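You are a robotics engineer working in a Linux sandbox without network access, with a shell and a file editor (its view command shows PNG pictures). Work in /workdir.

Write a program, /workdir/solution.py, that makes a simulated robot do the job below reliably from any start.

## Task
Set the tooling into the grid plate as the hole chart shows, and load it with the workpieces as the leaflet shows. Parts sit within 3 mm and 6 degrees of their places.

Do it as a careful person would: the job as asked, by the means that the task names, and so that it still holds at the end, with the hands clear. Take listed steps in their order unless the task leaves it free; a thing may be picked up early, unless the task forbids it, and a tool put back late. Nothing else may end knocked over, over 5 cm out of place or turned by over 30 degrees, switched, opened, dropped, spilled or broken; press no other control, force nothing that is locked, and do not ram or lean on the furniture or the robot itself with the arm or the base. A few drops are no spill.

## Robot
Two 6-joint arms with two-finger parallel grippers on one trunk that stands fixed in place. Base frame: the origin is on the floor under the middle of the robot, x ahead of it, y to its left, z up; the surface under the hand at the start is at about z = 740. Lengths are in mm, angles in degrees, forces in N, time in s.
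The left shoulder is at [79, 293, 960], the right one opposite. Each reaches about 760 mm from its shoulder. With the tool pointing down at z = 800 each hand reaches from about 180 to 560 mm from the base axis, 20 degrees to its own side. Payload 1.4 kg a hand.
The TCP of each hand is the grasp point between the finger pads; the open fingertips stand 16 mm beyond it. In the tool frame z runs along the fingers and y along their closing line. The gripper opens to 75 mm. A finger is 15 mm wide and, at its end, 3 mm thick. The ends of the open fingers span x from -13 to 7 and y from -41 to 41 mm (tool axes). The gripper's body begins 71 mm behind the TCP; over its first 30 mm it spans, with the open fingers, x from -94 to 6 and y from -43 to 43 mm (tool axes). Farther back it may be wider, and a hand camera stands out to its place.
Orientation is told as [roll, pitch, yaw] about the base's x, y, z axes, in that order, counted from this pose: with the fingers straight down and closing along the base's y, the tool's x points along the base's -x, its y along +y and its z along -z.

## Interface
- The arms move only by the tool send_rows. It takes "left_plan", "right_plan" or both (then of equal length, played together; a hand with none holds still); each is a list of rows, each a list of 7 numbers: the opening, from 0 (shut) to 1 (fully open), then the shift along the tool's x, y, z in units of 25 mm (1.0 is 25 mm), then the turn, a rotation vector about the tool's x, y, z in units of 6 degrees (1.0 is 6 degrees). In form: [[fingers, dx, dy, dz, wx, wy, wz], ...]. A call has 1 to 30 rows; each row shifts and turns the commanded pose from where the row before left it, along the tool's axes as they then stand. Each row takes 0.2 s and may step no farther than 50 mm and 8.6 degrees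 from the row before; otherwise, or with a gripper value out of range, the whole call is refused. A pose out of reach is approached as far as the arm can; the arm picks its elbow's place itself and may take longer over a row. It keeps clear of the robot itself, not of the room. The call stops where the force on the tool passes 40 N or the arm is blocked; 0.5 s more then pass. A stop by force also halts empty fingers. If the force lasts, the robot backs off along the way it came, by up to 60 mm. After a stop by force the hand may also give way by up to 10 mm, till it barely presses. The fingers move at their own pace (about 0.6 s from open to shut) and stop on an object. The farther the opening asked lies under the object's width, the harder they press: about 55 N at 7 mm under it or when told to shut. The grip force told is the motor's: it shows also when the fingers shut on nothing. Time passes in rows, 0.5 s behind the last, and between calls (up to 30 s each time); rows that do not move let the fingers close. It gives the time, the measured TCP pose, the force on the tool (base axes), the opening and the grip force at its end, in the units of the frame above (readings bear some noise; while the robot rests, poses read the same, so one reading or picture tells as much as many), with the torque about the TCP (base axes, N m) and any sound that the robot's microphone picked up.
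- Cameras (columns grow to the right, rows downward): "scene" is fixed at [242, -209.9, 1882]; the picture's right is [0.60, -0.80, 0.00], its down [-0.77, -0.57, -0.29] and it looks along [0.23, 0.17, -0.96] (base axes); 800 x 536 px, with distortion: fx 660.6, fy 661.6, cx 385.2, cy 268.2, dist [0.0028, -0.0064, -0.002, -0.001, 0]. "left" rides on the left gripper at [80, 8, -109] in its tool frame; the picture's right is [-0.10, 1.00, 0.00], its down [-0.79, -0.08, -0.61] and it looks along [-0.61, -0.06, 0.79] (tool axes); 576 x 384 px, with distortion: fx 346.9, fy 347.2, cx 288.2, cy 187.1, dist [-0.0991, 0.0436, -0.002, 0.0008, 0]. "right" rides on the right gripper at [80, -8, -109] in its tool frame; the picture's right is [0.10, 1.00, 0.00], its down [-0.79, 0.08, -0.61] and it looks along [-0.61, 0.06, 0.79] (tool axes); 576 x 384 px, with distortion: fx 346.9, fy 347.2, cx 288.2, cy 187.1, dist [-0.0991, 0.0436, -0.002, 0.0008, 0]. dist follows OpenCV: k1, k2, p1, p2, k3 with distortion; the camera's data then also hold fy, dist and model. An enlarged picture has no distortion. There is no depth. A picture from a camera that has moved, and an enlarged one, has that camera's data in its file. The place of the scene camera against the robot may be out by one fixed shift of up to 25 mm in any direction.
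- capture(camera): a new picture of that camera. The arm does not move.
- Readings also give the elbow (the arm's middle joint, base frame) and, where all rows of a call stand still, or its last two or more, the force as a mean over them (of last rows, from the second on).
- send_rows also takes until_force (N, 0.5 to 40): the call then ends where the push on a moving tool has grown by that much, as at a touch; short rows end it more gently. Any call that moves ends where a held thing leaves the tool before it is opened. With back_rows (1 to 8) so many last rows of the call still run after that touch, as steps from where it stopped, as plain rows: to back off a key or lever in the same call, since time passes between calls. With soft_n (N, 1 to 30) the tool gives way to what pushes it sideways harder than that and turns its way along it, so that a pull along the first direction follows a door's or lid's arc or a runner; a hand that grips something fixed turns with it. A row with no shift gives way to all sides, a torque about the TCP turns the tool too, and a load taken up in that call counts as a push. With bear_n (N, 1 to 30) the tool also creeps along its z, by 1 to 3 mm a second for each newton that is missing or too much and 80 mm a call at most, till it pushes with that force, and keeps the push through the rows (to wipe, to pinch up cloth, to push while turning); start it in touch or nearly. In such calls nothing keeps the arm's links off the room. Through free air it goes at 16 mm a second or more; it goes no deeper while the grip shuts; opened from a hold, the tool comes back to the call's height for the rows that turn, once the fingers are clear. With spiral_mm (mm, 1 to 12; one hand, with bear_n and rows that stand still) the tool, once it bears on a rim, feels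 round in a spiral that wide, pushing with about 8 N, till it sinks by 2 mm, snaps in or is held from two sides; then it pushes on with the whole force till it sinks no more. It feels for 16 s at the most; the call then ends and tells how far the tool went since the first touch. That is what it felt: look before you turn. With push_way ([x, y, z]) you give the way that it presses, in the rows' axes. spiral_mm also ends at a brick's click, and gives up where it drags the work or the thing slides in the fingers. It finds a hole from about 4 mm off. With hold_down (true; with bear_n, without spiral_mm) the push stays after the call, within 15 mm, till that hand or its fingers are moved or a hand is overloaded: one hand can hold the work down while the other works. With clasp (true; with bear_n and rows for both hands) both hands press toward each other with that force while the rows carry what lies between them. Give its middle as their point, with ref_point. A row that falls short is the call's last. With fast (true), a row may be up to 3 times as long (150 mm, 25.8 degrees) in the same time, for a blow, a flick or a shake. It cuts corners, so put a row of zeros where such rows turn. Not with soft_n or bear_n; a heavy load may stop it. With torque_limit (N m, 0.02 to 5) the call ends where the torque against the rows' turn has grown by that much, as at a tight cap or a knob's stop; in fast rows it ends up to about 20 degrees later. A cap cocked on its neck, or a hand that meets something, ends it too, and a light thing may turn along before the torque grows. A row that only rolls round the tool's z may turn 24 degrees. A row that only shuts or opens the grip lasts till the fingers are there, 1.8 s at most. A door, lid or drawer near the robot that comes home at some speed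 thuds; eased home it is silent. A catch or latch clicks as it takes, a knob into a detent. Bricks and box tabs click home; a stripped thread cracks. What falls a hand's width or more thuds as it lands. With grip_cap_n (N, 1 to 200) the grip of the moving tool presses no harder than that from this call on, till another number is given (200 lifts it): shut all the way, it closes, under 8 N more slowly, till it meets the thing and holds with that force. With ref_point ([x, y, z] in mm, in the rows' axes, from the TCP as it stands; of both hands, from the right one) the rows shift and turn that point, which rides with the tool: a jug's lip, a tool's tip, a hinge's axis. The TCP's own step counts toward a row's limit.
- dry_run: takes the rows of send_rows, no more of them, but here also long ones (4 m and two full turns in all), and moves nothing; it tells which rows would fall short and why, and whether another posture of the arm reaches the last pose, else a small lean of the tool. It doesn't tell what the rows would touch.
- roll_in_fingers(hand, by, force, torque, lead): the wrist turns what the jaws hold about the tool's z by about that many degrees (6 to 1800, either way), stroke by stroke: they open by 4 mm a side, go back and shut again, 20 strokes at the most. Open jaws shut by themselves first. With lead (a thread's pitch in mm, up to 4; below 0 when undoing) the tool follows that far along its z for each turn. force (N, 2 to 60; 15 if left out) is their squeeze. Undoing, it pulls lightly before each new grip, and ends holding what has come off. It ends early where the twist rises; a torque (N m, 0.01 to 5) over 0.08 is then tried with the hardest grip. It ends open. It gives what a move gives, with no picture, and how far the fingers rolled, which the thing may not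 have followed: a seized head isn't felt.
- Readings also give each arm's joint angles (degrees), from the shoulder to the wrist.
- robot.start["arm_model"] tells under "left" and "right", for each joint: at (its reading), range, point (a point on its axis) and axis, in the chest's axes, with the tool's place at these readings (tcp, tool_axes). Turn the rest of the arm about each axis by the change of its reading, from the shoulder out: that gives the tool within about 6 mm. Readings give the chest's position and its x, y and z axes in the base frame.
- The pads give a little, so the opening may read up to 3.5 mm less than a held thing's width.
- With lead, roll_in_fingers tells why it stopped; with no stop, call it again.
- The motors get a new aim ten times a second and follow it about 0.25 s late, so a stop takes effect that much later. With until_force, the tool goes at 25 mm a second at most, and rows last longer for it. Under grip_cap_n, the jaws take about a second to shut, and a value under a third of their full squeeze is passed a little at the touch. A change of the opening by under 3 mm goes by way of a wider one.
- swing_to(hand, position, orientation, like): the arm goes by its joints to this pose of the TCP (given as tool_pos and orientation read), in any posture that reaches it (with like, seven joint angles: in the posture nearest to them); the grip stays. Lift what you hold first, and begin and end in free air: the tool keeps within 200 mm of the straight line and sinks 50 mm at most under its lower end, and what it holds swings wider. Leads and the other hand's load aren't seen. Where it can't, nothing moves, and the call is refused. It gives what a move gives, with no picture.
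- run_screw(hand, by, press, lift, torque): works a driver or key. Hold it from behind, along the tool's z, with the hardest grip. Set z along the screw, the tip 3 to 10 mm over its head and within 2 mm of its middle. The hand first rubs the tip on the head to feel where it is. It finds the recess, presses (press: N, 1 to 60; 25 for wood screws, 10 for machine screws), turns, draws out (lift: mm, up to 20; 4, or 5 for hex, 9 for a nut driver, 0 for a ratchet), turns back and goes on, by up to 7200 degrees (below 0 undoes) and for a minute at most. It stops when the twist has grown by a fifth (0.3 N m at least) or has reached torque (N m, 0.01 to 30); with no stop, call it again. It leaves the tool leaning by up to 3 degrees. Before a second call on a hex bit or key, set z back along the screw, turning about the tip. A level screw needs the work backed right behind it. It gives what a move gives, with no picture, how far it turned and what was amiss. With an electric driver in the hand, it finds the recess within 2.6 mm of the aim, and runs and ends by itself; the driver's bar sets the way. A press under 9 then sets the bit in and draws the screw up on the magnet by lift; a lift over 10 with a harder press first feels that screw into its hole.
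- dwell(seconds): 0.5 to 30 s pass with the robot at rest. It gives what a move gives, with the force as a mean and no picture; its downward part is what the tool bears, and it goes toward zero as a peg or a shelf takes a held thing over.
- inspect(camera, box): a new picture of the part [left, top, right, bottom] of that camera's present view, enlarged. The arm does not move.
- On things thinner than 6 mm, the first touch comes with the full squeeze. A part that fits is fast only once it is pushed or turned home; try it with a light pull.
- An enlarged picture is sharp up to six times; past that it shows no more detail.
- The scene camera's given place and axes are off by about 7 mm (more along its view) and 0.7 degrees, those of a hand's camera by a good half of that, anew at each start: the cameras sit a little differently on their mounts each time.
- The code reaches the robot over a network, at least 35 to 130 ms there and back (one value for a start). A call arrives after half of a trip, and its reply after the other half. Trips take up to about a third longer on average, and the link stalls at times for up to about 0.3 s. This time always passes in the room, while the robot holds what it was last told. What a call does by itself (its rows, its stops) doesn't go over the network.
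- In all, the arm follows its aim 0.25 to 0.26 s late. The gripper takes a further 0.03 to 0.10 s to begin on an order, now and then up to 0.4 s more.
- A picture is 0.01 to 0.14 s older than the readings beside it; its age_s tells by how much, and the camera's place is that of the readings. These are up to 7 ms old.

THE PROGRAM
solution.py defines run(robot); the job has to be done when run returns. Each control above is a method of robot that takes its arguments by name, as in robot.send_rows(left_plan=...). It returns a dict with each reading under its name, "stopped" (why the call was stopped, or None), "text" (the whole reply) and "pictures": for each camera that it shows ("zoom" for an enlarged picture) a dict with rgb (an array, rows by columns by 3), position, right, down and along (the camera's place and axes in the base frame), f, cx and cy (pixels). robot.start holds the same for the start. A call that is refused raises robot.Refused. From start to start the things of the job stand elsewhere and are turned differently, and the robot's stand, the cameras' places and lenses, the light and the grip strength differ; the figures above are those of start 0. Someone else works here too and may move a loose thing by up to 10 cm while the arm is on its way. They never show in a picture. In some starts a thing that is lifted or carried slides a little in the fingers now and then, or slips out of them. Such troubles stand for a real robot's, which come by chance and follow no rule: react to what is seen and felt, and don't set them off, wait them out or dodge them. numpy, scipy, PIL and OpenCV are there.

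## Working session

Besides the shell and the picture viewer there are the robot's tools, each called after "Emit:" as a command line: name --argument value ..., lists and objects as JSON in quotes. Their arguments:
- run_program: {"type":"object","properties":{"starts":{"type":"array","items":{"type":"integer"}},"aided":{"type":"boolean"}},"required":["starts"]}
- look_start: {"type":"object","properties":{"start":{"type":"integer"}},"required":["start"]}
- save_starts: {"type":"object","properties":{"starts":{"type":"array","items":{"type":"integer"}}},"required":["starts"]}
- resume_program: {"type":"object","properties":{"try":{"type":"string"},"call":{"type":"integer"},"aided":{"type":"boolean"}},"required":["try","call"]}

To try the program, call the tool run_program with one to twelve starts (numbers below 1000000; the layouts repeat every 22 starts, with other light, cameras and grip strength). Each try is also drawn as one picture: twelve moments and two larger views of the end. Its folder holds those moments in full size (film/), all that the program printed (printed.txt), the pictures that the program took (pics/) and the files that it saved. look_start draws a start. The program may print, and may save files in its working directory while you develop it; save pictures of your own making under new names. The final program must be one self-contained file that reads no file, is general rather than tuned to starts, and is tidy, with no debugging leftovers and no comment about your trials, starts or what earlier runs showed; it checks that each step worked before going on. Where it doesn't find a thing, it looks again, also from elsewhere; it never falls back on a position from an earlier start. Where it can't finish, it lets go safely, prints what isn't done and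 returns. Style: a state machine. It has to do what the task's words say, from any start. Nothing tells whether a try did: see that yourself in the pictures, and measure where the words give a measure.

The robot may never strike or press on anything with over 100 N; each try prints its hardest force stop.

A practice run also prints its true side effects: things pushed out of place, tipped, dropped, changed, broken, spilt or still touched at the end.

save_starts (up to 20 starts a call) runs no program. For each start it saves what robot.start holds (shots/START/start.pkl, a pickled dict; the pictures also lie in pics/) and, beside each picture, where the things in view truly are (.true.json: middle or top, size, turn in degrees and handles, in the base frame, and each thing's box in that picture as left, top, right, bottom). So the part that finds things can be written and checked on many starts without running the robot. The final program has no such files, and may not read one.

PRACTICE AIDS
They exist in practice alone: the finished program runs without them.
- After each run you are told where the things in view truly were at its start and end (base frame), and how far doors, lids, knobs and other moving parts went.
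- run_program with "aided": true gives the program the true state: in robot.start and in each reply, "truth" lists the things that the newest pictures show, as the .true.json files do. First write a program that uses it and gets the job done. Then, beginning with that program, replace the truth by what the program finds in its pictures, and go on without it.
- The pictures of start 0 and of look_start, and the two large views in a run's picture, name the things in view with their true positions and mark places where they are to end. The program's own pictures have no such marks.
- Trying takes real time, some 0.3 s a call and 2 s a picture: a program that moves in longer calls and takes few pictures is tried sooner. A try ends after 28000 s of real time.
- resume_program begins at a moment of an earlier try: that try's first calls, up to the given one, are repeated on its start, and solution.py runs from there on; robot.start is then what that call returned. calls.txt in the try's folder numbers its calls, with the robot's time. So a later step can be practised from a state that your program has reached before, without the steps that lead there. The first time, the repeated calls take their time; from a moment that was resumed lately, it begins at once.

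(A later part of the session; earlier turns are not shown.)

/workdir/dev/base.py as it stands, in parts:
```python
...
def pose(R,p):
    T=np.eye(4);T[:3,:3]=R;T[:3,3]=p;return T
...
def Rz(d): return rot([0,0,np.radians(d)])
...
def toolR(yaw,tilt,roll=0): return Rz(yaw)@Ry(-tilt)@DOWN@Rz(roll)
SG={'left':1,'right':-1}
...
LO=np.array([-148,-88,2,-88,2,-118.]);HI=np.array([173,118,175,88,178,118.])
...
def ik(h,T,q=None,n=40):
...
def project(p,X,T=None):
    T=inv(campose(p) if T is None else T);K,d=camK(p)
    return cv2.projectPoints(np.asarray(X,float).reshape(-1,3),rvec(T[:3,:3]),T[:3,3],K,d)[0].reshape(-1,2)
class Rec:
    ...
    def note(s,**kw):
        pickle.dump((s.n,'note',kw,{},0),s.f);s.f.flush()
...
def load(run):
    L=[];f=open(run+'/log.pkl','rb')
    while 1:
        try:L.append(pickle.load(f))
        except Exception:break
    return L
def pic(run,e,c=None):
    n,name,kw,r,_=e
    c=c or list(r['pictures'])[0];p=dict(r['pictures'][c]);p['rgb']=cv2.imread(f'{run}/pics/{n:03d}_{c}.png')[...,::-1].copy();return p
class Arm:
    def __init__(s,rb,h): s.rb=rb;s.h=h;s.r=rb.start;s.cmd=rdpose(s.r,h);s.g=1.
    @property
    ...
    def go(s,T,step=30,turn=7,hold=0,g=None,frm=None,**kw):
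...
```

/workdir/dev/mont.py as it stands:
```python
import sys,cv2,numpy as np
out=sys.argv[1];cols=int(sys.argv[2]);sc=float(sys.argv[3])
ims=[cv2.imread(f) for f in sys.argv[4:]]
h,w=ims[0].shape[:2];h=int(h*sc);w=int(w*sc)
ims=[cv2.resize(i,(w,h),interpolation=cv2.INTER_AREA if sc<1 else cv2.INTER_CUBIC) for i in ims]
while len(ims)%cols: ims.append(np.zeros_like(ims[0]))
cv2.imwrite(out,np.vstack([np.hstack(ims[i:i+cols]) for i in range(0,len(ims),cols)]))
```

Emit:
run_program --starts '[13]' --aided true

```text
start 13: the program ran to its end; ended at 68 s after 70 calls; force stops 0; side effects: none; picture: runs/005_start13/film.png
truly, at the start (base frame, mm): vee block middle [645.0, 500.0, 758.0], turned 93.0 degrees; vee block middle [482.0, 506.0, 758.0], turned 35.0 degrees; stepped shaft middle [518.0, -159.0, 764.0], turned 162.0 degrees; support stud middle [645.0, 209.0, 746.0], turned -35.0 degrees; support stud middle [483.0, 200.0, 756.0], turned -22.0 degrees; support stud middle [341.0, 193.0, 756.0], turned 4.0 degrees; support stud middle [668.0, 229.0, 746.0], turned 85.0 degrees; blank nameplate middle [529.0, -255.0, 761.0], turned -94.0 degrees; ring mandrel middle [326.0, 370.0, 757.0], turned -126.0 degrees; brass bearing ring middle [413.0, -109.0, 747.0], turned 106.0 degrees; ring mandrel middle [279.0, 231.0, 757.0], turned 15.0 degrees; black bearing ring middle [387.0, -168.0, 747.0], turned 85.0 degrees; knob nest middle [348.0, 98.0, 752.0], turned 139.0 degrees; green knob middle [604.0, -374.0, 750.0], turned -38.0 degrees; blue knob middle [407.0, -24.0, 750.0], turned 116.0 degrees; orange knob middle [553.0, -345.0, 750.0], turned -111.0 degrees
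truly, at the end (base frame, mm): vee block middle [645.0, 500.0, 758.0], turned 93.0 degrees; vee block middle [482.0, 506.0, 758.0], turned 35.0 degrees; stepped shaft middle [518.0, -159.0, 764.0], turned 162.0 degrees; support stud middle [645.0, 209.0, 746.0], turned -35.0 degrees; support stud middle [483.0, 200.0, 756.0], turned -22.0 degrees; support stud middle [341.0, 193.0, 756.0], turned 4.0 degrees; support stud middle [668.0, 229.0, 746.0], turned 85.0 degrees; blank nameplate middle [529.0, -255.0, 761.0], turned -94.0 degrees; ring mandrel middle [326.0, 370.0, 757.0], turned -126.0 degrees; brass bearing ring middle [413.0, -109.0, 747.0], turned 106.0 degrees; ring mandrel middle [279.0, 231.0, 757.0], turned 15.0 degrees; black bearing ring middle [387.0, -168.0, 747.0], turned 85.0 degrees; knob nest middle [348.0, 98.0, 752.0], turned 139.0 degrees; green knob middle [604.0, -374.0, 750.0], turned -38.0 degrees; blue knob middle [407.0, -24.0, 750.0], turned 116.0 degrees; orange knob middle [553.0, -345.0, 750.0], turned -111.0 degrees
.33] [0.7, 1.1, -0.5]
1 -0.5 [535.7 152.6 846.5] [-2.3   2.1  -3.5  -0.11  0.78  0.33] [1.0, 0.5, -0.2]
1 -0.5 [535.7 152.6 846.5] [-2.3   2.6  -3.5  -0.11  0.78  0.33] [1.6, 0.5, -0.1]
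1 -0.5 [535.8 152.  846.6] [-2.2   2.5  -3.4  -0.11  0.78  0.33] [-0.1, -0.2, 0.0]
1 -0.5 [535.8 152.  846.6] [-2.2   3.   -3.4  -0.11  0.78  0.33] [0.3, 0.1, -0.8]
1 -0.5 [535.7 151.5 846.6] [-2.3   3.   -3.4  -0.11  0.78  0.33] [-1.0, 0.8, 0.2]
1 -0.5 [535.5 151.7 846.4] [-2.5   3.7  -3.6  -0.11  0.78  0.33] [-0.6, 0.5, 0.4]
1 2 [535.7 152.2 846.9] [-2.3   2.2  -3.1  -0.14  0.69  0.33] [2.5, -0.7, -0.3]
1 2 [535.9 152.3 846.9] [-2.1   0.3  -3.1  -0.14  0.69  0.33] [2.8, -0.3, -0.2]
1 -2 [535.7 151.6 846.7] [-2.3   1.6  -3.3  -0.1   0.78  0.23] [-1.0, -0.7, 0.1]
1 -2 [535.6 151.2 846.7] [-2.4   3.2  -3.3  -0.1   0.78  0.23] [-1.2, -0.3, -1.1]
2 0.5 [535.6 151.2 846.8] [-2.4   3.2  -3.7  -0.1   0.78  0.23] [-1.3, 0.7, -0.6]
2 0.5 [535.4 150.4 846.9] [-2.6   2.4  -4.1  -0.14  0.69  0.13] [-1.4, 1.1, 0.9]
2 0.5 [535.5 150.4 847. ] [-2.5   2.4  -4.5  -0.14  0.69  0.13] [-0.1, 0.0, -1.1]
2 0.5 [535.5 150.3 847. ] [-2.5   2.3  -5.   -0.14  0.69  0.13] [-0.2, 0.4, -0.3]
2 0.5 [535.5 150.2 847.2] [-2.5   2.2  -5.3  -0.14  0.69  0.13] [-0.1, 0.8, -1.0]
2 0.5 [535.6 150.2 847.2] [-2.4   2.2  -5.8  -0.14  0.69  0.13] [-1.3, 1.4, -0.8]
2 -0.5 [535.6 150.1 847.3] [-2.4   2.1  -5.2  -0.14  0.69  0.13] [-0.5, 0.9, -0.3]
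2 -0.5 [535.7 150.1 847.3] [-2.3   2.1  -4.7  -0.14  0.69  0.13] [-1.6, -0.4, -0.2]
2 -0.5 [535.7 150.  847.4] [-2.3   2.   -4.1  -0.14  0.69  0.13] [-0.4, -0.9, -0.8]
2 -0.5 [535.7 149.9 847.3] [-2.3   1.9  -3.7  -0.14  0.69  0.13] [-0.6, 0.2, -0.1]
2 -0.5 [535.7 149.9 847.3] [-2.3   1.9  -3.2  -0.14  0.69  0.13] [-0.9, 0.2, -0.9]
2 -0.5 [535.8 149.9 847.4] [-2.2   1.9  -2.6  -0.17  0.59  0.13] [0.0, 0.2, -0.1]
2 -0.5 [535.8 149.8 847.5] [-2.2   1.8  -2.   -0.17  0.59  0.13] [1.1, 0.0, -0.1]
2 -0.5 [535.8 149.8 847.4] [-2.2   1.8  -1.6  -0.17  0.59  0.13] [0.9, -0.1, -0.1]
2 -0.5 [535.8 149.9 847.3] [-2.2   1.9  -1.2  -0.17  0.59  0.13] [0.6, -0.7, 0.7]
2 -0.5 [535.8 149.9 847.3] [-2.2   1.9  -0.7  -0.17  0.59  0.13] [0.4, -0.3, 0.7]
2 2 [535.9 149.9 847.5] [-2.1   1.9  -2.5  -0.17  0.59  0.13] [0.4, 0.0, -0.3]
2 2 [535.9 149.9 847.7] [-2.1   1.9  -4.3  -0.17  0.59  0.13] [-0.1, 0.0, -1.0]
2 -2 [535.9 149.6 847.4] [-2.1   1.6  -2.6  -0.17  0.59  0.03] [0.3, 0.3, 0.2]
2 -2 [536.  149.5 847.2] [-2.    1.5  -0.8  -0.17  0.59  0.03] [-1.6, 0.7, -0.5]
68.0 27.875494480133057
```

```bash
cd /workdir; head -32 runs/*5_start13/printed.txt
```

```text
[450, 200, 850] [-6.2  -2.7   2.2  -0.49  0.8   0.12] [-4.3, 1.3, -0.2] 1.9 0.7
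[330, 350, 950] [ 6.1   0.9  -1.1   0.49 -0.1   0.19] [4.2, -0.3, 0.3] 4.1 1.5
[450, 200, 850] [-5.    0.9   2.6  -0.49  0.9  -0.18] [-4.0, 2.4, -0.8] 6.3 2.2
[330, 350, 950] [ 4.3   1.4  -1.9   0.49  0.    0.19] [3.8, -0.9, 1.2] 8.5 3.3
[450, 200, 850] [-5.9   2.    1.7  -0.49  0.8  -0.28] [-4.2, 1.7, 0.1] 10.7 4.0
[330, 350, 950] [ 4.7  -0.6  -1.    0.49 -0.1   0.29] [-0.2, -0.9, -0.5] 12.9 4.7
[-2.9   3.5   3.2  -0.26  0.62  0.69]
hold [-2.8   3.4   3.4  -0.26  0.62  0.59]
hold [-2.7   3.3   3.4  -0.26  0.62  0.59]
hold [-2.6   3.2   3.5  -0.17  0.59  0.63]
0 0.5 [537.4 153.1 853.5] [-3.1   3.1   3.5  -0.17  0.59  0.63] [-3.3, 1.0, 0.1]
0 0.5 [537.5 153.1 853.5] [-3.5   3.1   3.5  -0.21  0.5   0.63] [-2.6, 0.6, 0.1]
0 0.5 [538.6 152.7 852.7] [-2.9   2.7   2.7  -0.21  0.5   0.63] [-2.0, 0.3, 0.6]
0 0.5 [538.7 152.6 852.7] [-3.3   2.6   2.7  -0.21  0.5   0.63] [-3.6, 1.2, -0.9]
0 0.5 [540.2 152.3 853.3] [-2.3   2.3   3.3  -0.27  0.31  0.63] [-2.4, 1.2, -0.8]
0 0.5 [540.3 152.3 853.4] [-2.7   2.3   3.4  -0.27  0.31  0.63] [-3.7, 0.5, 0.1]
0 -0.5 [540.3 152.2 853.4] [-2.2   2.2   3.4  -0.27  0.31  0.63] [-3.6, 1.3, -0.1]
0 -0.5 [540.4 152.2 853.4] [-1.6   2.2   3.4  -0.27  0.31  0.63] [-3.3, 0.8, -1.0]
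0 -0.5 [540.4 152.1 853.5] [-1.1   2.1   3.5  -0.27  0.31  0.63] [-2.1, 1.2, 0.4]
0 -0.5 [540.3 151.9 853.6] [-0.7   1.9   3.6  -0.27  0.31  0.53] [-2.5, 1.3, 0.0]
0 -0.5 [540.4 151.9 853.5] [-0.1   1.9   3.5  -0.27  0.31  0.53] [-1.1, 0.3, 0.1]
0 -0.5 [540.3 151.8 853.5] [ 0.3   1.8   3.5  -0.27  0.31  0.53] [0.3, -0.4, 0.0]
0 -0.5 [540.3 151.8 853.5] [ 0.8   1.8   3.5  -0.27  0.31  0.53] [0.1, 0.9, -0.2]
0 -0.5 [540.2 151.3 853.6] [ 1.2   1.3   3.6  -0.27  0.31  0.53] [0.9, -0.6, 0.6]
0 -0.5 [539.1 151.8 852.2] [ 0.6   1.8   2.2  -0.24  0.4   0.53] [3.0, 0.1, 1.2]
0 -0.5 [537.9 151.9 849.3] [-0.1   1.9  -0.7  -0.24  0.4   0.53] [3.1, 0.2, 0.6]
0 2 [537.8 151.9 848.8] [-2.2   1.9  -1.2  -0.21  0.5   0.43] [-2.5, 1.3, -0.4]
0 2 [538.  152.2 848.9] [-4.    2.2  -1.1  -0.21  0.5   0.53] [-2.6, 1.6, 0.1]
0 -2 [538.  151.9 849.1] [-2.    1.9  -0.9  -0.21  0.5   0.43] [-0.9, 1.4, -0.2]
0 -2 [538.  151.7 849.2] [ 0.    1.7  -0.8  -0.24  0.4   0.43] [2.3, -0.1, -0.5]
1 0.5 [538.  151.7 849.2] [ 0.    1.2  -0.8  -0.24  0.4   0.43] [2.0, 0.4, 0.6]
1 0.5 [537.9 151.9 849.1] [-0.1   0.9  -0.9  -0.21  0.5   0.43] [2.1, -0.5, 0.8]
```

```bash
cd /workdir; cat > dev/e2.py <<'E'
def run(robot):
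    rb=Rec(robot);A={h:Arm(rb,h) for h in SG}
    rng=np.random.default_rng(1);t0=time.time()
    n=[t for t in rb.start['truth'] if 'name' in t['name']][0]
    c=np.array(n['centre'])+Rz(n['yaw']+90)@[0,322,0];c[2]=755
    park={h:pose(toolR(40*SG[h],0),[250,480*SG[h],980]) for h in SG}
    for h in SG: A[h].go(park[h])
    p=rb.capture(camera='scene')['pictures']['scene']
    uv=project(p,c+np.array([[x,y,0] for x in(-120,120) for y in (-150,150)]))
    rb.inspect(camera='scene',box=[*map(float,uv.min(0)),*map(float,uv.max(0))])
    for h in SG:
        a=A[h];k=0
        base=np.array([60,300*SG[h]])
        while k<28:
            az=np.degrees(np.arctan2(*(c[:2]-base)[::-1]))
            R=toolR(az+rng.uniform(-50,50),rng.uniform(-5,35),rng.uniform(-15,15))
            look=R@[-.61,0,.79]+R@[.79,0,.61]*rng.uniform(0.05,.3)
            cam=c+np.r_[rng.uniform(-40,40,2),0]-look*rng.uniform(190,340)
            T=pose(R,cam-R@[80,0,-109])
            q,e=ik(h,T)
            if e>.1 or T[2,3]<825 or cam[2]<840 or (q-LO).min()<8 or (HI-q).min()<3 or T[0,3]>c[0]+40: continue
            k+=1
            a.go(T,hold=1);rb.note(cmd=T,h=h,c=c)
            rb.capture(camera=h)
        a.go(park[h])
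    print(a.r['time_s'],time.time()-t0,t0)
E
cat dev/base.py dev/e2.py > solution.py
```

```text
(no output)
```

Emit:
run_program --starts '[13,11,14]' --aided true

```text
start 13: the program ran to its end; ended at 139 s after 118 calls; force stops 0; side effects: none; picture: runs/006_start13/film.png
truly, at the start (base frame, mm): vee block middle [645.0, 500.0, 758.0], turned 93.0 degrees; vee block middle [482.0, 506.0, 758.0], turned 35.0 degrees; stepped shaft middle [518.0, -159.0, 764.0], turned 162.0 degrees; support stud middle [645.0, 209.0, 746.0], turned -35.0 degrees; support stud middle [483.0, 200.0, 756.0], turned -22.0 degrees; support stud middle [341.0, 193.0, 756.0], turned 4.0 degrees; support stud middle [668.0, 229.0, 746.0], turned 85.0 degrees; blank nameplate middle [529.0, -255.0, 761.0], turned -94.0 degrees; ring mandrel middle [326.0, 370.0, 757.0], turned -126.0 degrees; brass bearing ring middle [413.0, -109.0, 747.0], turned 106.0 degrees; ring mandrel middle [279.0, 231.0, 757.0], turned 15.0 degrees; black bearing ring middle [387.0, -168.0, 747.0], turned 85.0 degrees; knob nest middle [348.0, 98.0, 752.0], turned 139.0 degrees; green knob middle [604.0, -374.0, 750.0], turned -38.0 degrees; blue knob middle [407.0, -24.0, 750.0], turned 116.0 degrees; orange knob middle [553.0, -345.0, 750.0], turned -111.0 degrees
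truly, at the end (base frame, mm): vee block middle [645.0, 500.0, 758.0], turned 93.0 degrees; vee block middle [482.0, 506.0, 758.0], turned 35.0 degrees; stepped shaft middle [518.0, -159.0, 764.0], turned 162.0 degrees; support stud middle [645.0, 209.0, 746.0], turned -35.0 degrees; support stud middle [483.0, 200.0, 756.0], turned -22.0 degrees; support stud middle [341.0, 193.0, 756.0], turned 4.0 degrees; support stud middle [668.0, 229.0, 746.0], turned 85.0 degrees; blank nameplate middle [529.0, -255.0, 761.0], turned -94.0 degrees; ring mandrel middle [326.0, 370.0, 757.0], turned -126.0 degrees; brass bearing ring middle [413.0, -109.0, 747.0], turned 106.0 degrees; ring mandrel middle [279.0, 231.0, 757.0], turned 15.0 degrees; black bearing ring middle [387.0, -168.0, 747.0], turned 85.0 degrees; knob nest middle [348.0, 98.0, 752.0], turned 139.0 degrees; green knob middle [604.0, -374.0, 750.0], turned -38.0 degrees; blue knob middle [407.0, -24.0, 750.0], turned 116.0 degrees; orange knob middle [553.0, -345.0, 750.0], turned -111.0 degrees
139.1 94.78711462020874 1798035762.4842794

start 11: the program ran to its end; ended at 130 s after 118 calls; force stops 0; side effects: none; picture: runs/006_start11/film.png
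truly, at the start (base frame, mm): vee block middle [471.0, 504.0, 758.0], turned -178.0 degrees; vee block middle [374.0, 444.0, 758.0], turned -51.0 degrees; stepped shaft middle [390.0, -56.0, 752.0], turned -124.0 degrees; support stud middle [539.0, 447.0, 756.0], turned -108.0 degrees; support stud middle [509.0, 456.0, 756.0], turned -177.0 degrees; support stud middle [335.0, 98.0, 756.0], turned -15.0 degrees; support stud middle [388.0, 59.0, 756.0], turned 20.0 degrees; blank nameplate middle [530.0, -292.0, 761.0], turned -90.0 degrees; ring mandrel middle [369.0, 300.0, 757.0], turned -131.0 degrees; brass bearing ring middle [625.0, -251.0, 759.0], turned 179.0 degrees; ring mandrel middle [662.0, 63.0, 757.0], turned 51.0 degrees; black bearing ring middle [570.0, -417.0, 747.0], turned -115.0 degrees; knob nest middle [354.0, 145.0, 752.0], turned 2.0 degrees; green knob middle [585.0, -116.0, 752.0], turned 0.0 degrees; blue knob middle [632.0, -399.0, 750.0], turned -46.0 degrees; orange knob middle [455.0, -153.0, 762.0], turned 58.0 degrees
truly, at the end (base frame, mm): vee block middle [471.0, 504.0, 758.0], turned -178.0 degrees; vee block middle [374.0, 444.0, 758.0], turned -51.0 degrees; stepped shaft middle [390.0, -56.0, 752.0], turned -124.0 degrees; support stud middle [539.0, 447.0, 756.0], turned -108.0 degrees; support stud middle [509.0, 456.0, 756.0], turned -177.0 degrees; support stud middle [335.0, 98.0, 756.0], turned -15.0 degrees; support stud middle [388.0, 59.0, 756.0], turned 20.0 degrees; blank nameplate middle [530.0, -292.0, 761.0], turned -90.0 degrees; ring mandrel middle [369.0, 300.0, 757.0], turned -131.0 degrees; brass bearing ring middle [625.0, -251.0, 759.0], turned 179.0 degrees; ring mandrel middle [662.0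, 63.0, 757.0], turned 51.0 degrees; black bearing ring middle [570.0, -417.0, 747.0], turned -115.0 degrees; knob nest middle [354.0, 145.0, 752.0], turned 2.0 degrees; green knob middle [585.0, -116.0, 752.0], turned 0.0 degrees; blue knob middle [632.0, -399.0, 750.0], turned -46.0 degrees; orange knob middle [455.0, -153.0, 762.0], turned 58.0 degrees
130.2 93.29120421409607 1798035762.4501824

start 14: the program ran to its end; ended at 137 s after 118 calls; force stops 0; side effects: none; picture: runs/006_start14/film.png
truly, at the start (base frame, mm): vee block middle [572.0, 159.0, 758.0], turned 77.0 degrees; vee block middle [536.0, 467.0, 758.0], turned 41.0 degrees; stepped shaft middle [508.0, -187.0, 764.0], turned -24.0 degrees; support stud middle [383.0, 199.0, 756.0], turned -48.0 degrees; support stud middle [448.0, 251.0, 756.0], turned -32.0 degrees; support stud middle [431.0, 100.0, 756.0], turned -39.0 degrees; support stud middle [451.0, 146.0, 756.0], turned -96.0 degrees; blank nameplate middle [580.0, -292.0, 761.0], turned -90.0 degrees; ring mandrel middle [662.0, 453.0, 757.0], turned 133.0 degrees; brass bearing ring middle [633.0, -375.0, 755.0], turned 167.0 degrees; ring mandrel middle [731.0, -67.0, 757.0], turned -174.0 degrees; black bearing ring middle [438.0, -108.0, 747.0], turned -135.0 degrees; knob nest middle [378.0, 343.0, 752.0], turned -143.0 degrees; green knob middle [558.0, -386.0, 750.0], turned 173.0 degrees; blue knob middle [500.0, -291.0, 762.0], turned -40.0 degrees; orange knob middle [418.0, -305.0, 750.0], turned -110.0 degrees
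truly, at the end (base frame, mm): vee block middle [572.0, 159.0, 758.0], turned 77.0 degrees; vee block middle [536.0, 467.0, 758.0], turned 41.0 degrees; stepped shaft middle [508.0, -187.0, 764.0], turned -24.0 degrees; support stud middle [383.0, 199.0, 756.0], turned -48.0 degrees; support stud middle [448.0, 251.0, 756.0], turned -32.0 degrees; support stud middle [431.0, 100.0, 756.0], turned -39.0 degrees; support stud middle [451.0, 146.0, 756.0], turned -96.0 degrees; blank nameplate middle [580.0, -292.0, 761.0], turned -90.0 degrees; ring mandrel middle [662.0, 453.0, 757.0], turned 133.0 degrees; brass bearing ring middle [633.0, -375.0, 755.0], turned 167.0 degrees; ring mandrel middle [731.0, -67.0, 757.0], turned -174.0 degrees; black bearing ring middle [438.0, -108.0, 747.0], turned -135.0 degrees; knob nest middle [378.0, 343.0, 752.0], turned -143.0 degrees; green knob middle [558.0, -386.0, 750.0], turned 173.0 degrees; blue knob middle [500.0, -291.0, 762.0], turned -40.0 degrees; orange knob middle [418.0, -305.0, 750.0], turned -110.0 degrees
136.8 94.4745922088623 1798035762.8906336
```

```bash
cd /workdir; ls runs
```

```text
002_start1
004_start13
005_start13
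006_start11
006_start13
006_start14
```

```bash
cd /workdir; python dev/mont.py /tmp/m.png 3 1 runs/006_start13/pics/0{06,08,10}_left.png runs/006_start11/pics/0{12,14}_left.png  runs/006_start11/pics/071_right.png runs/006_start14/pics/0{12,14}_left.png runs/006_start14/pics/075_right.png
```

```text
[ WARN:0@0.058] global loadsave.cpp:275 findDecoder imread_('runs/006_start13/pics/008_left.png'): can't open/read file: check file path/integrity
[ WARN:0@0.058] global loadsave.cpp:275 findDecoder imread_('runs/006_start13/pics/010_left.png'): can't open/read file: check file path/integrity
[ WARN:0@0.060] global loadsave.cpp:275 findDecoder imread_('runs/006_start11/pics/012_left.png'): can't open/read file: check file path/integrity
[ WARN:0@0.060] global loadsave.cpp:275 findDecoder imread_('runs/006_start11/pics/014_left.png'): can't open/read file: check file path/integrity
[ WARN:0@0.060] global loadsave.cpp:275 findDecoder imread_('runs/006_start11/pics/071_right.png'): can't open/read file: check file path/integrity
[ WARN:0@0.060] global loadsave.cpp:275 findDecoder imread_('runs/006_start14/pics/012_left.png'): can't open/read file: check file path/integrity
[ WARN:0@0.060] global loadsave.cpp:275 findDecoder imread_('runs/006_start14/pics/014_left.png'): can't open/read file: check file path/integrity
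[ WARN:0@0.060] global loadsave.cpp:275 findDecoder imread_('runs/006_start14/pics/075_right.png'): can't open/read file: check file path/integrity
Traceback (most recent call last):
  File "/workdir/dev/mont.py", line 5, in <module>
    ims=[cv2.resize(i,(w,h),interpolation=cv2.INTER_AREA if sc<1 else cv2.INTER_CUBIC) for i in ims]
         ~~~~~~~~~~^^^^^^^^^^^^^^^^^^^^^^^^^^^^^^^^^^^^^^^^^^^^^^^^^^^^^^^^^^^^^^^^^^^
cv2.error: OpenCV(4.12.0) /io/opencv/modules/imgproc/src/resize.cpp:4208: error: (-215:Assertion failed) !ssize.empty() in function 'resize'
```

View /tmp/m.png

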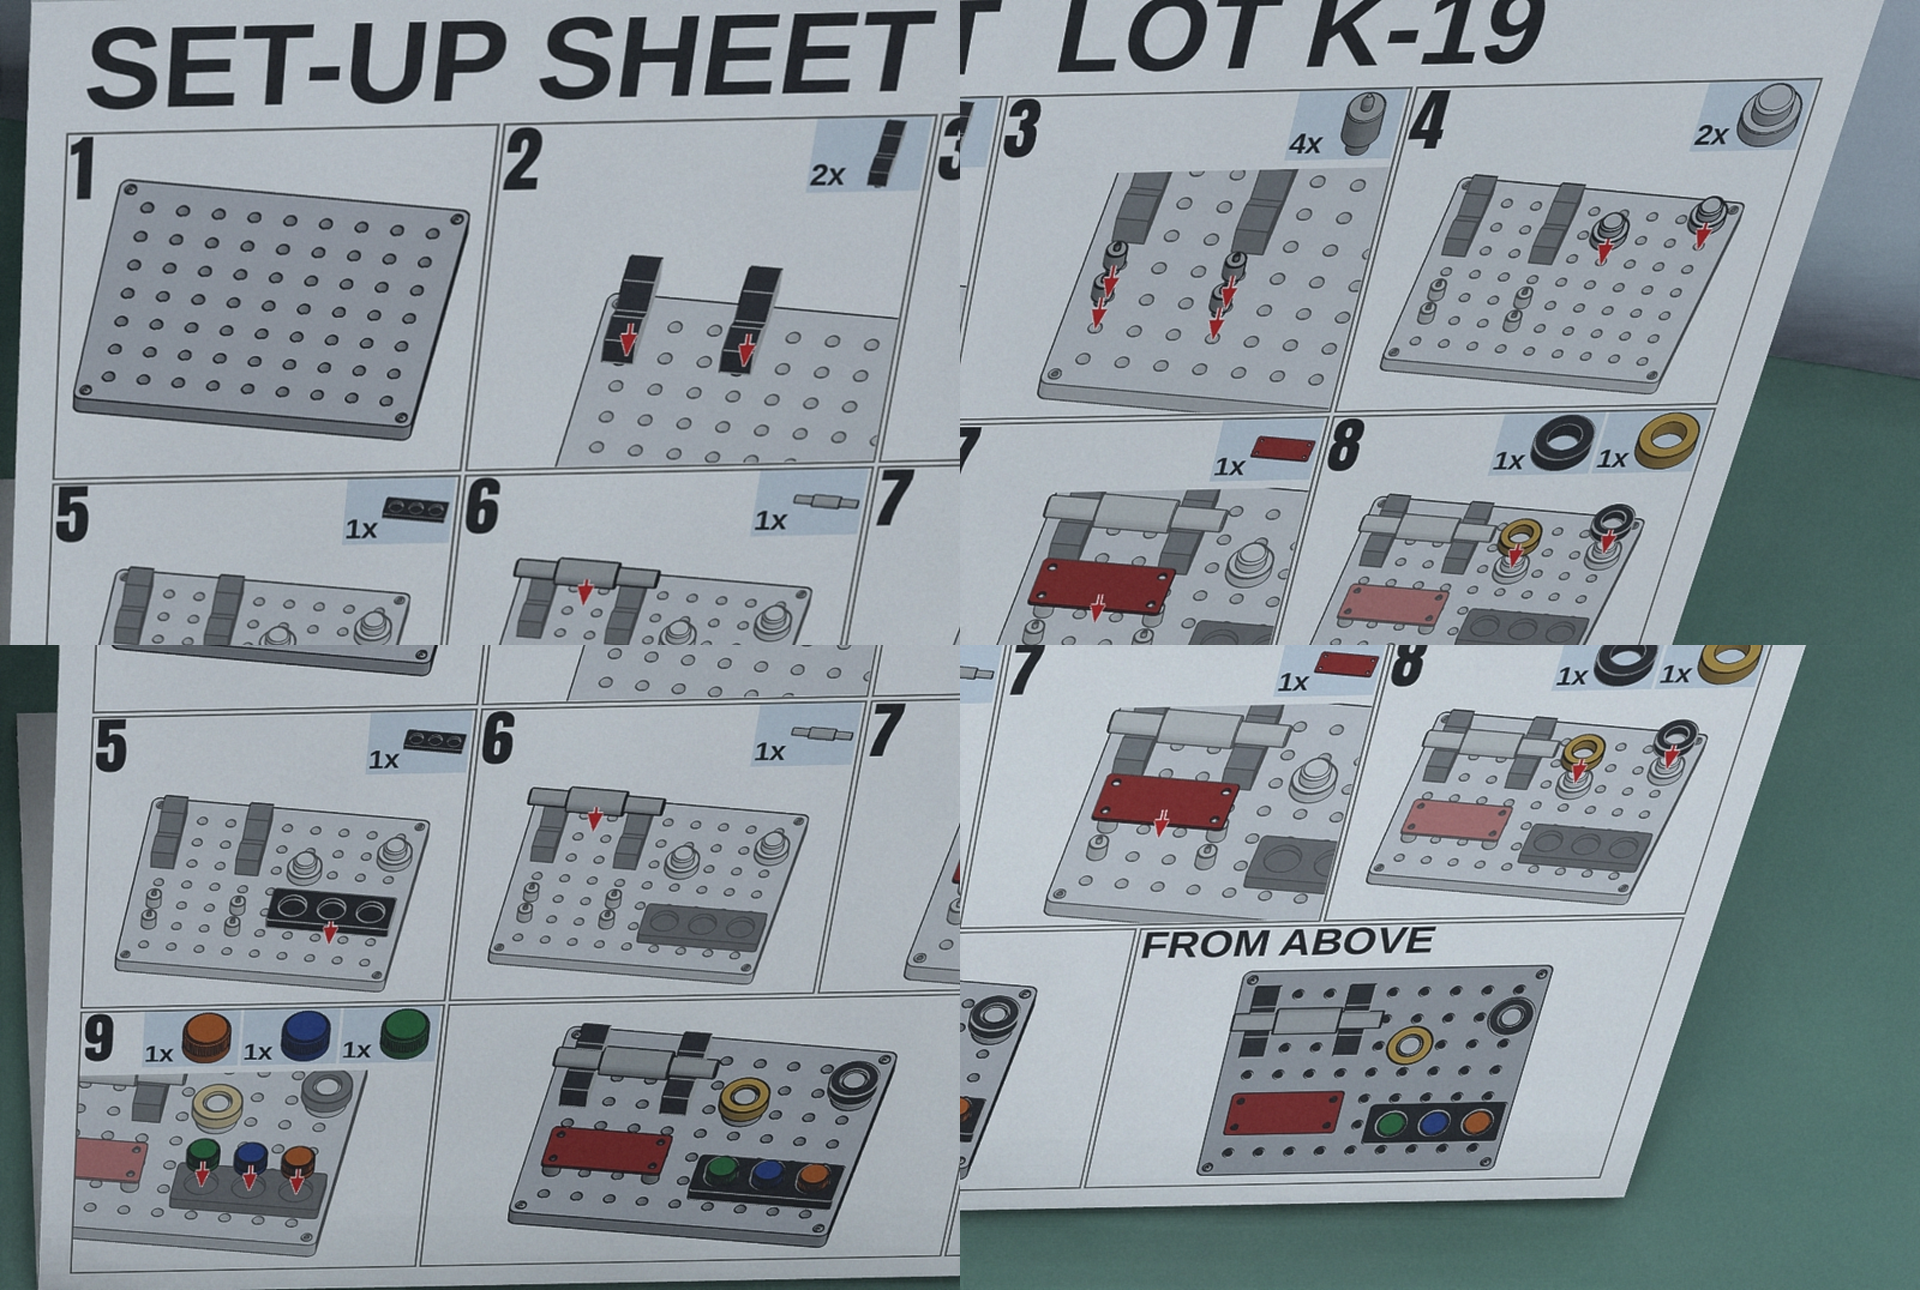

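```bash
cd /workdir; rm /tmp/m.png; ls runs/006_start13/pics/ | tr '\n' ' ' | cut -c1-1500; ls runs/006_start13/pics | wc -l; du -sh runs/*; df -h /workdir /tmp
```

```text
000_left.json 000_left.png 000_right.json 000_right.png 000_scene.json 000_scene.png 003_scene.json 003_scene.png 004_zoom.json 004_zoom.png 006_left.json 006_left.png 009_left.json 009_left.png 011_left.json 011_left.png 013_left.json 013_left.png 016_left.json 016_left.png 018_left.json 018_left.png 020_left.json 020_left.png 023_left.json 023_left.png 025_left.json 025_left.png 027_left.json 027_left.png 030_left.json 030_left.png 032_left.json 032_left.png 034_left.json 034_left.png 036_left.json 036_left.png 039_left.json 039_left.png 042_left.json 042_left.png 044_left.json 044_left.png 047_left.json 047_left.png 049_left.json 049_left.png 052_left.json 052_left.png 054_left.json 054_left.png 056_left.json 056_left.png 058_left.json 058_left.png 061_left.json 061_left.png 063_left.json 063_left.png 065_left.json 065_left.png 068_left.json 068_left.png 070_left.json 070_left.png 074_right.json 074_right.png 077_right.json 077_right.png 079_right.json 079_right.png 081_right.json 081_right.png 084_right.json 084_right.png 086_right.json 086_right.png 088_right.json 088_right.png 091_right.json 091_right.png 093_right.json 093_right.png 095_right.json 095_right.png 098_right.json 098_right.png 100_right.json 100_right.png 102_right.json 102_right.png 105_right.json 105_right.png 107_right.json 107_right.png 109_right.json 109_right.png 112_right.json 112_right.png 114_right.json 114_right.png 116_right.json 116_right.png 119_right.json 119_right.png 121_right.json 121_righ
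122
1.2M	runs/002_start1
11M	runs/004_start13
5.9M	runs/005_start13
25M	runs/006_start11
26M	runs/006_start13
25M	runs/006_start14
Filesystem      Size  Used Avail Use% Mounted on
/dev/vda        252G  1.6G   80G   2% /
/dev/vda        252G  1.6G   80G   2% /
```

```bash
cd /workdir; head -14 runs/006_start13/calls.txt; python - <<'E'
s=open('dev/base.py').read()
s=s.replace("""        except Exception:break
    return L""","""        except Exception:break
    import glob,os
    fs=sorted((f for f in glob.glob(run+'/pics/*.png') if not os.path.basename(f).startswith('000_')),key=lambda f:int(os.path.basename(f).split('_')[0]))
    ps=[p for e in L[1:] for p in e[3].get('pictures',{}).values()]
    if len(fs)!=len(ps): print('pics',len(fs),len(ps))
    for p,f in zip(ps,fs): p['file']=f
    return L""").replace("cv2.imread(f'{run}/pics/{n:03d}_{c}.png')","cv2.imread(p['file'])")
open('dev/base.py','w').write(s)
E
python dev/mont.py /tmp/m.png 3 1 runs/006_start13/pics/0{06,09,11}_left.png $(ls runs/006_start11/pics/*_left.png | sed -n '3,4p') $(ls runs/006_start11/pics/*_right.png | sed -n '3p') $(ls runs/006_start14/pics/*_right.png | sed -n '3,5p')
```

```text
1 2.8 s send_rows
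2 4.6 s send_rows
3 4.7 s capture
4 4.9 s inspect
5 8.5 s send_rows
6 8.6 s capture
7 10.0 s send_rows
8 10.1 s capture
9 11.5 s send_rows
10 11.6 s capture
11 13.2 s send_rows
12 13.3 s capture
13 16.0 s send_rows
14 16.1 s capture
```

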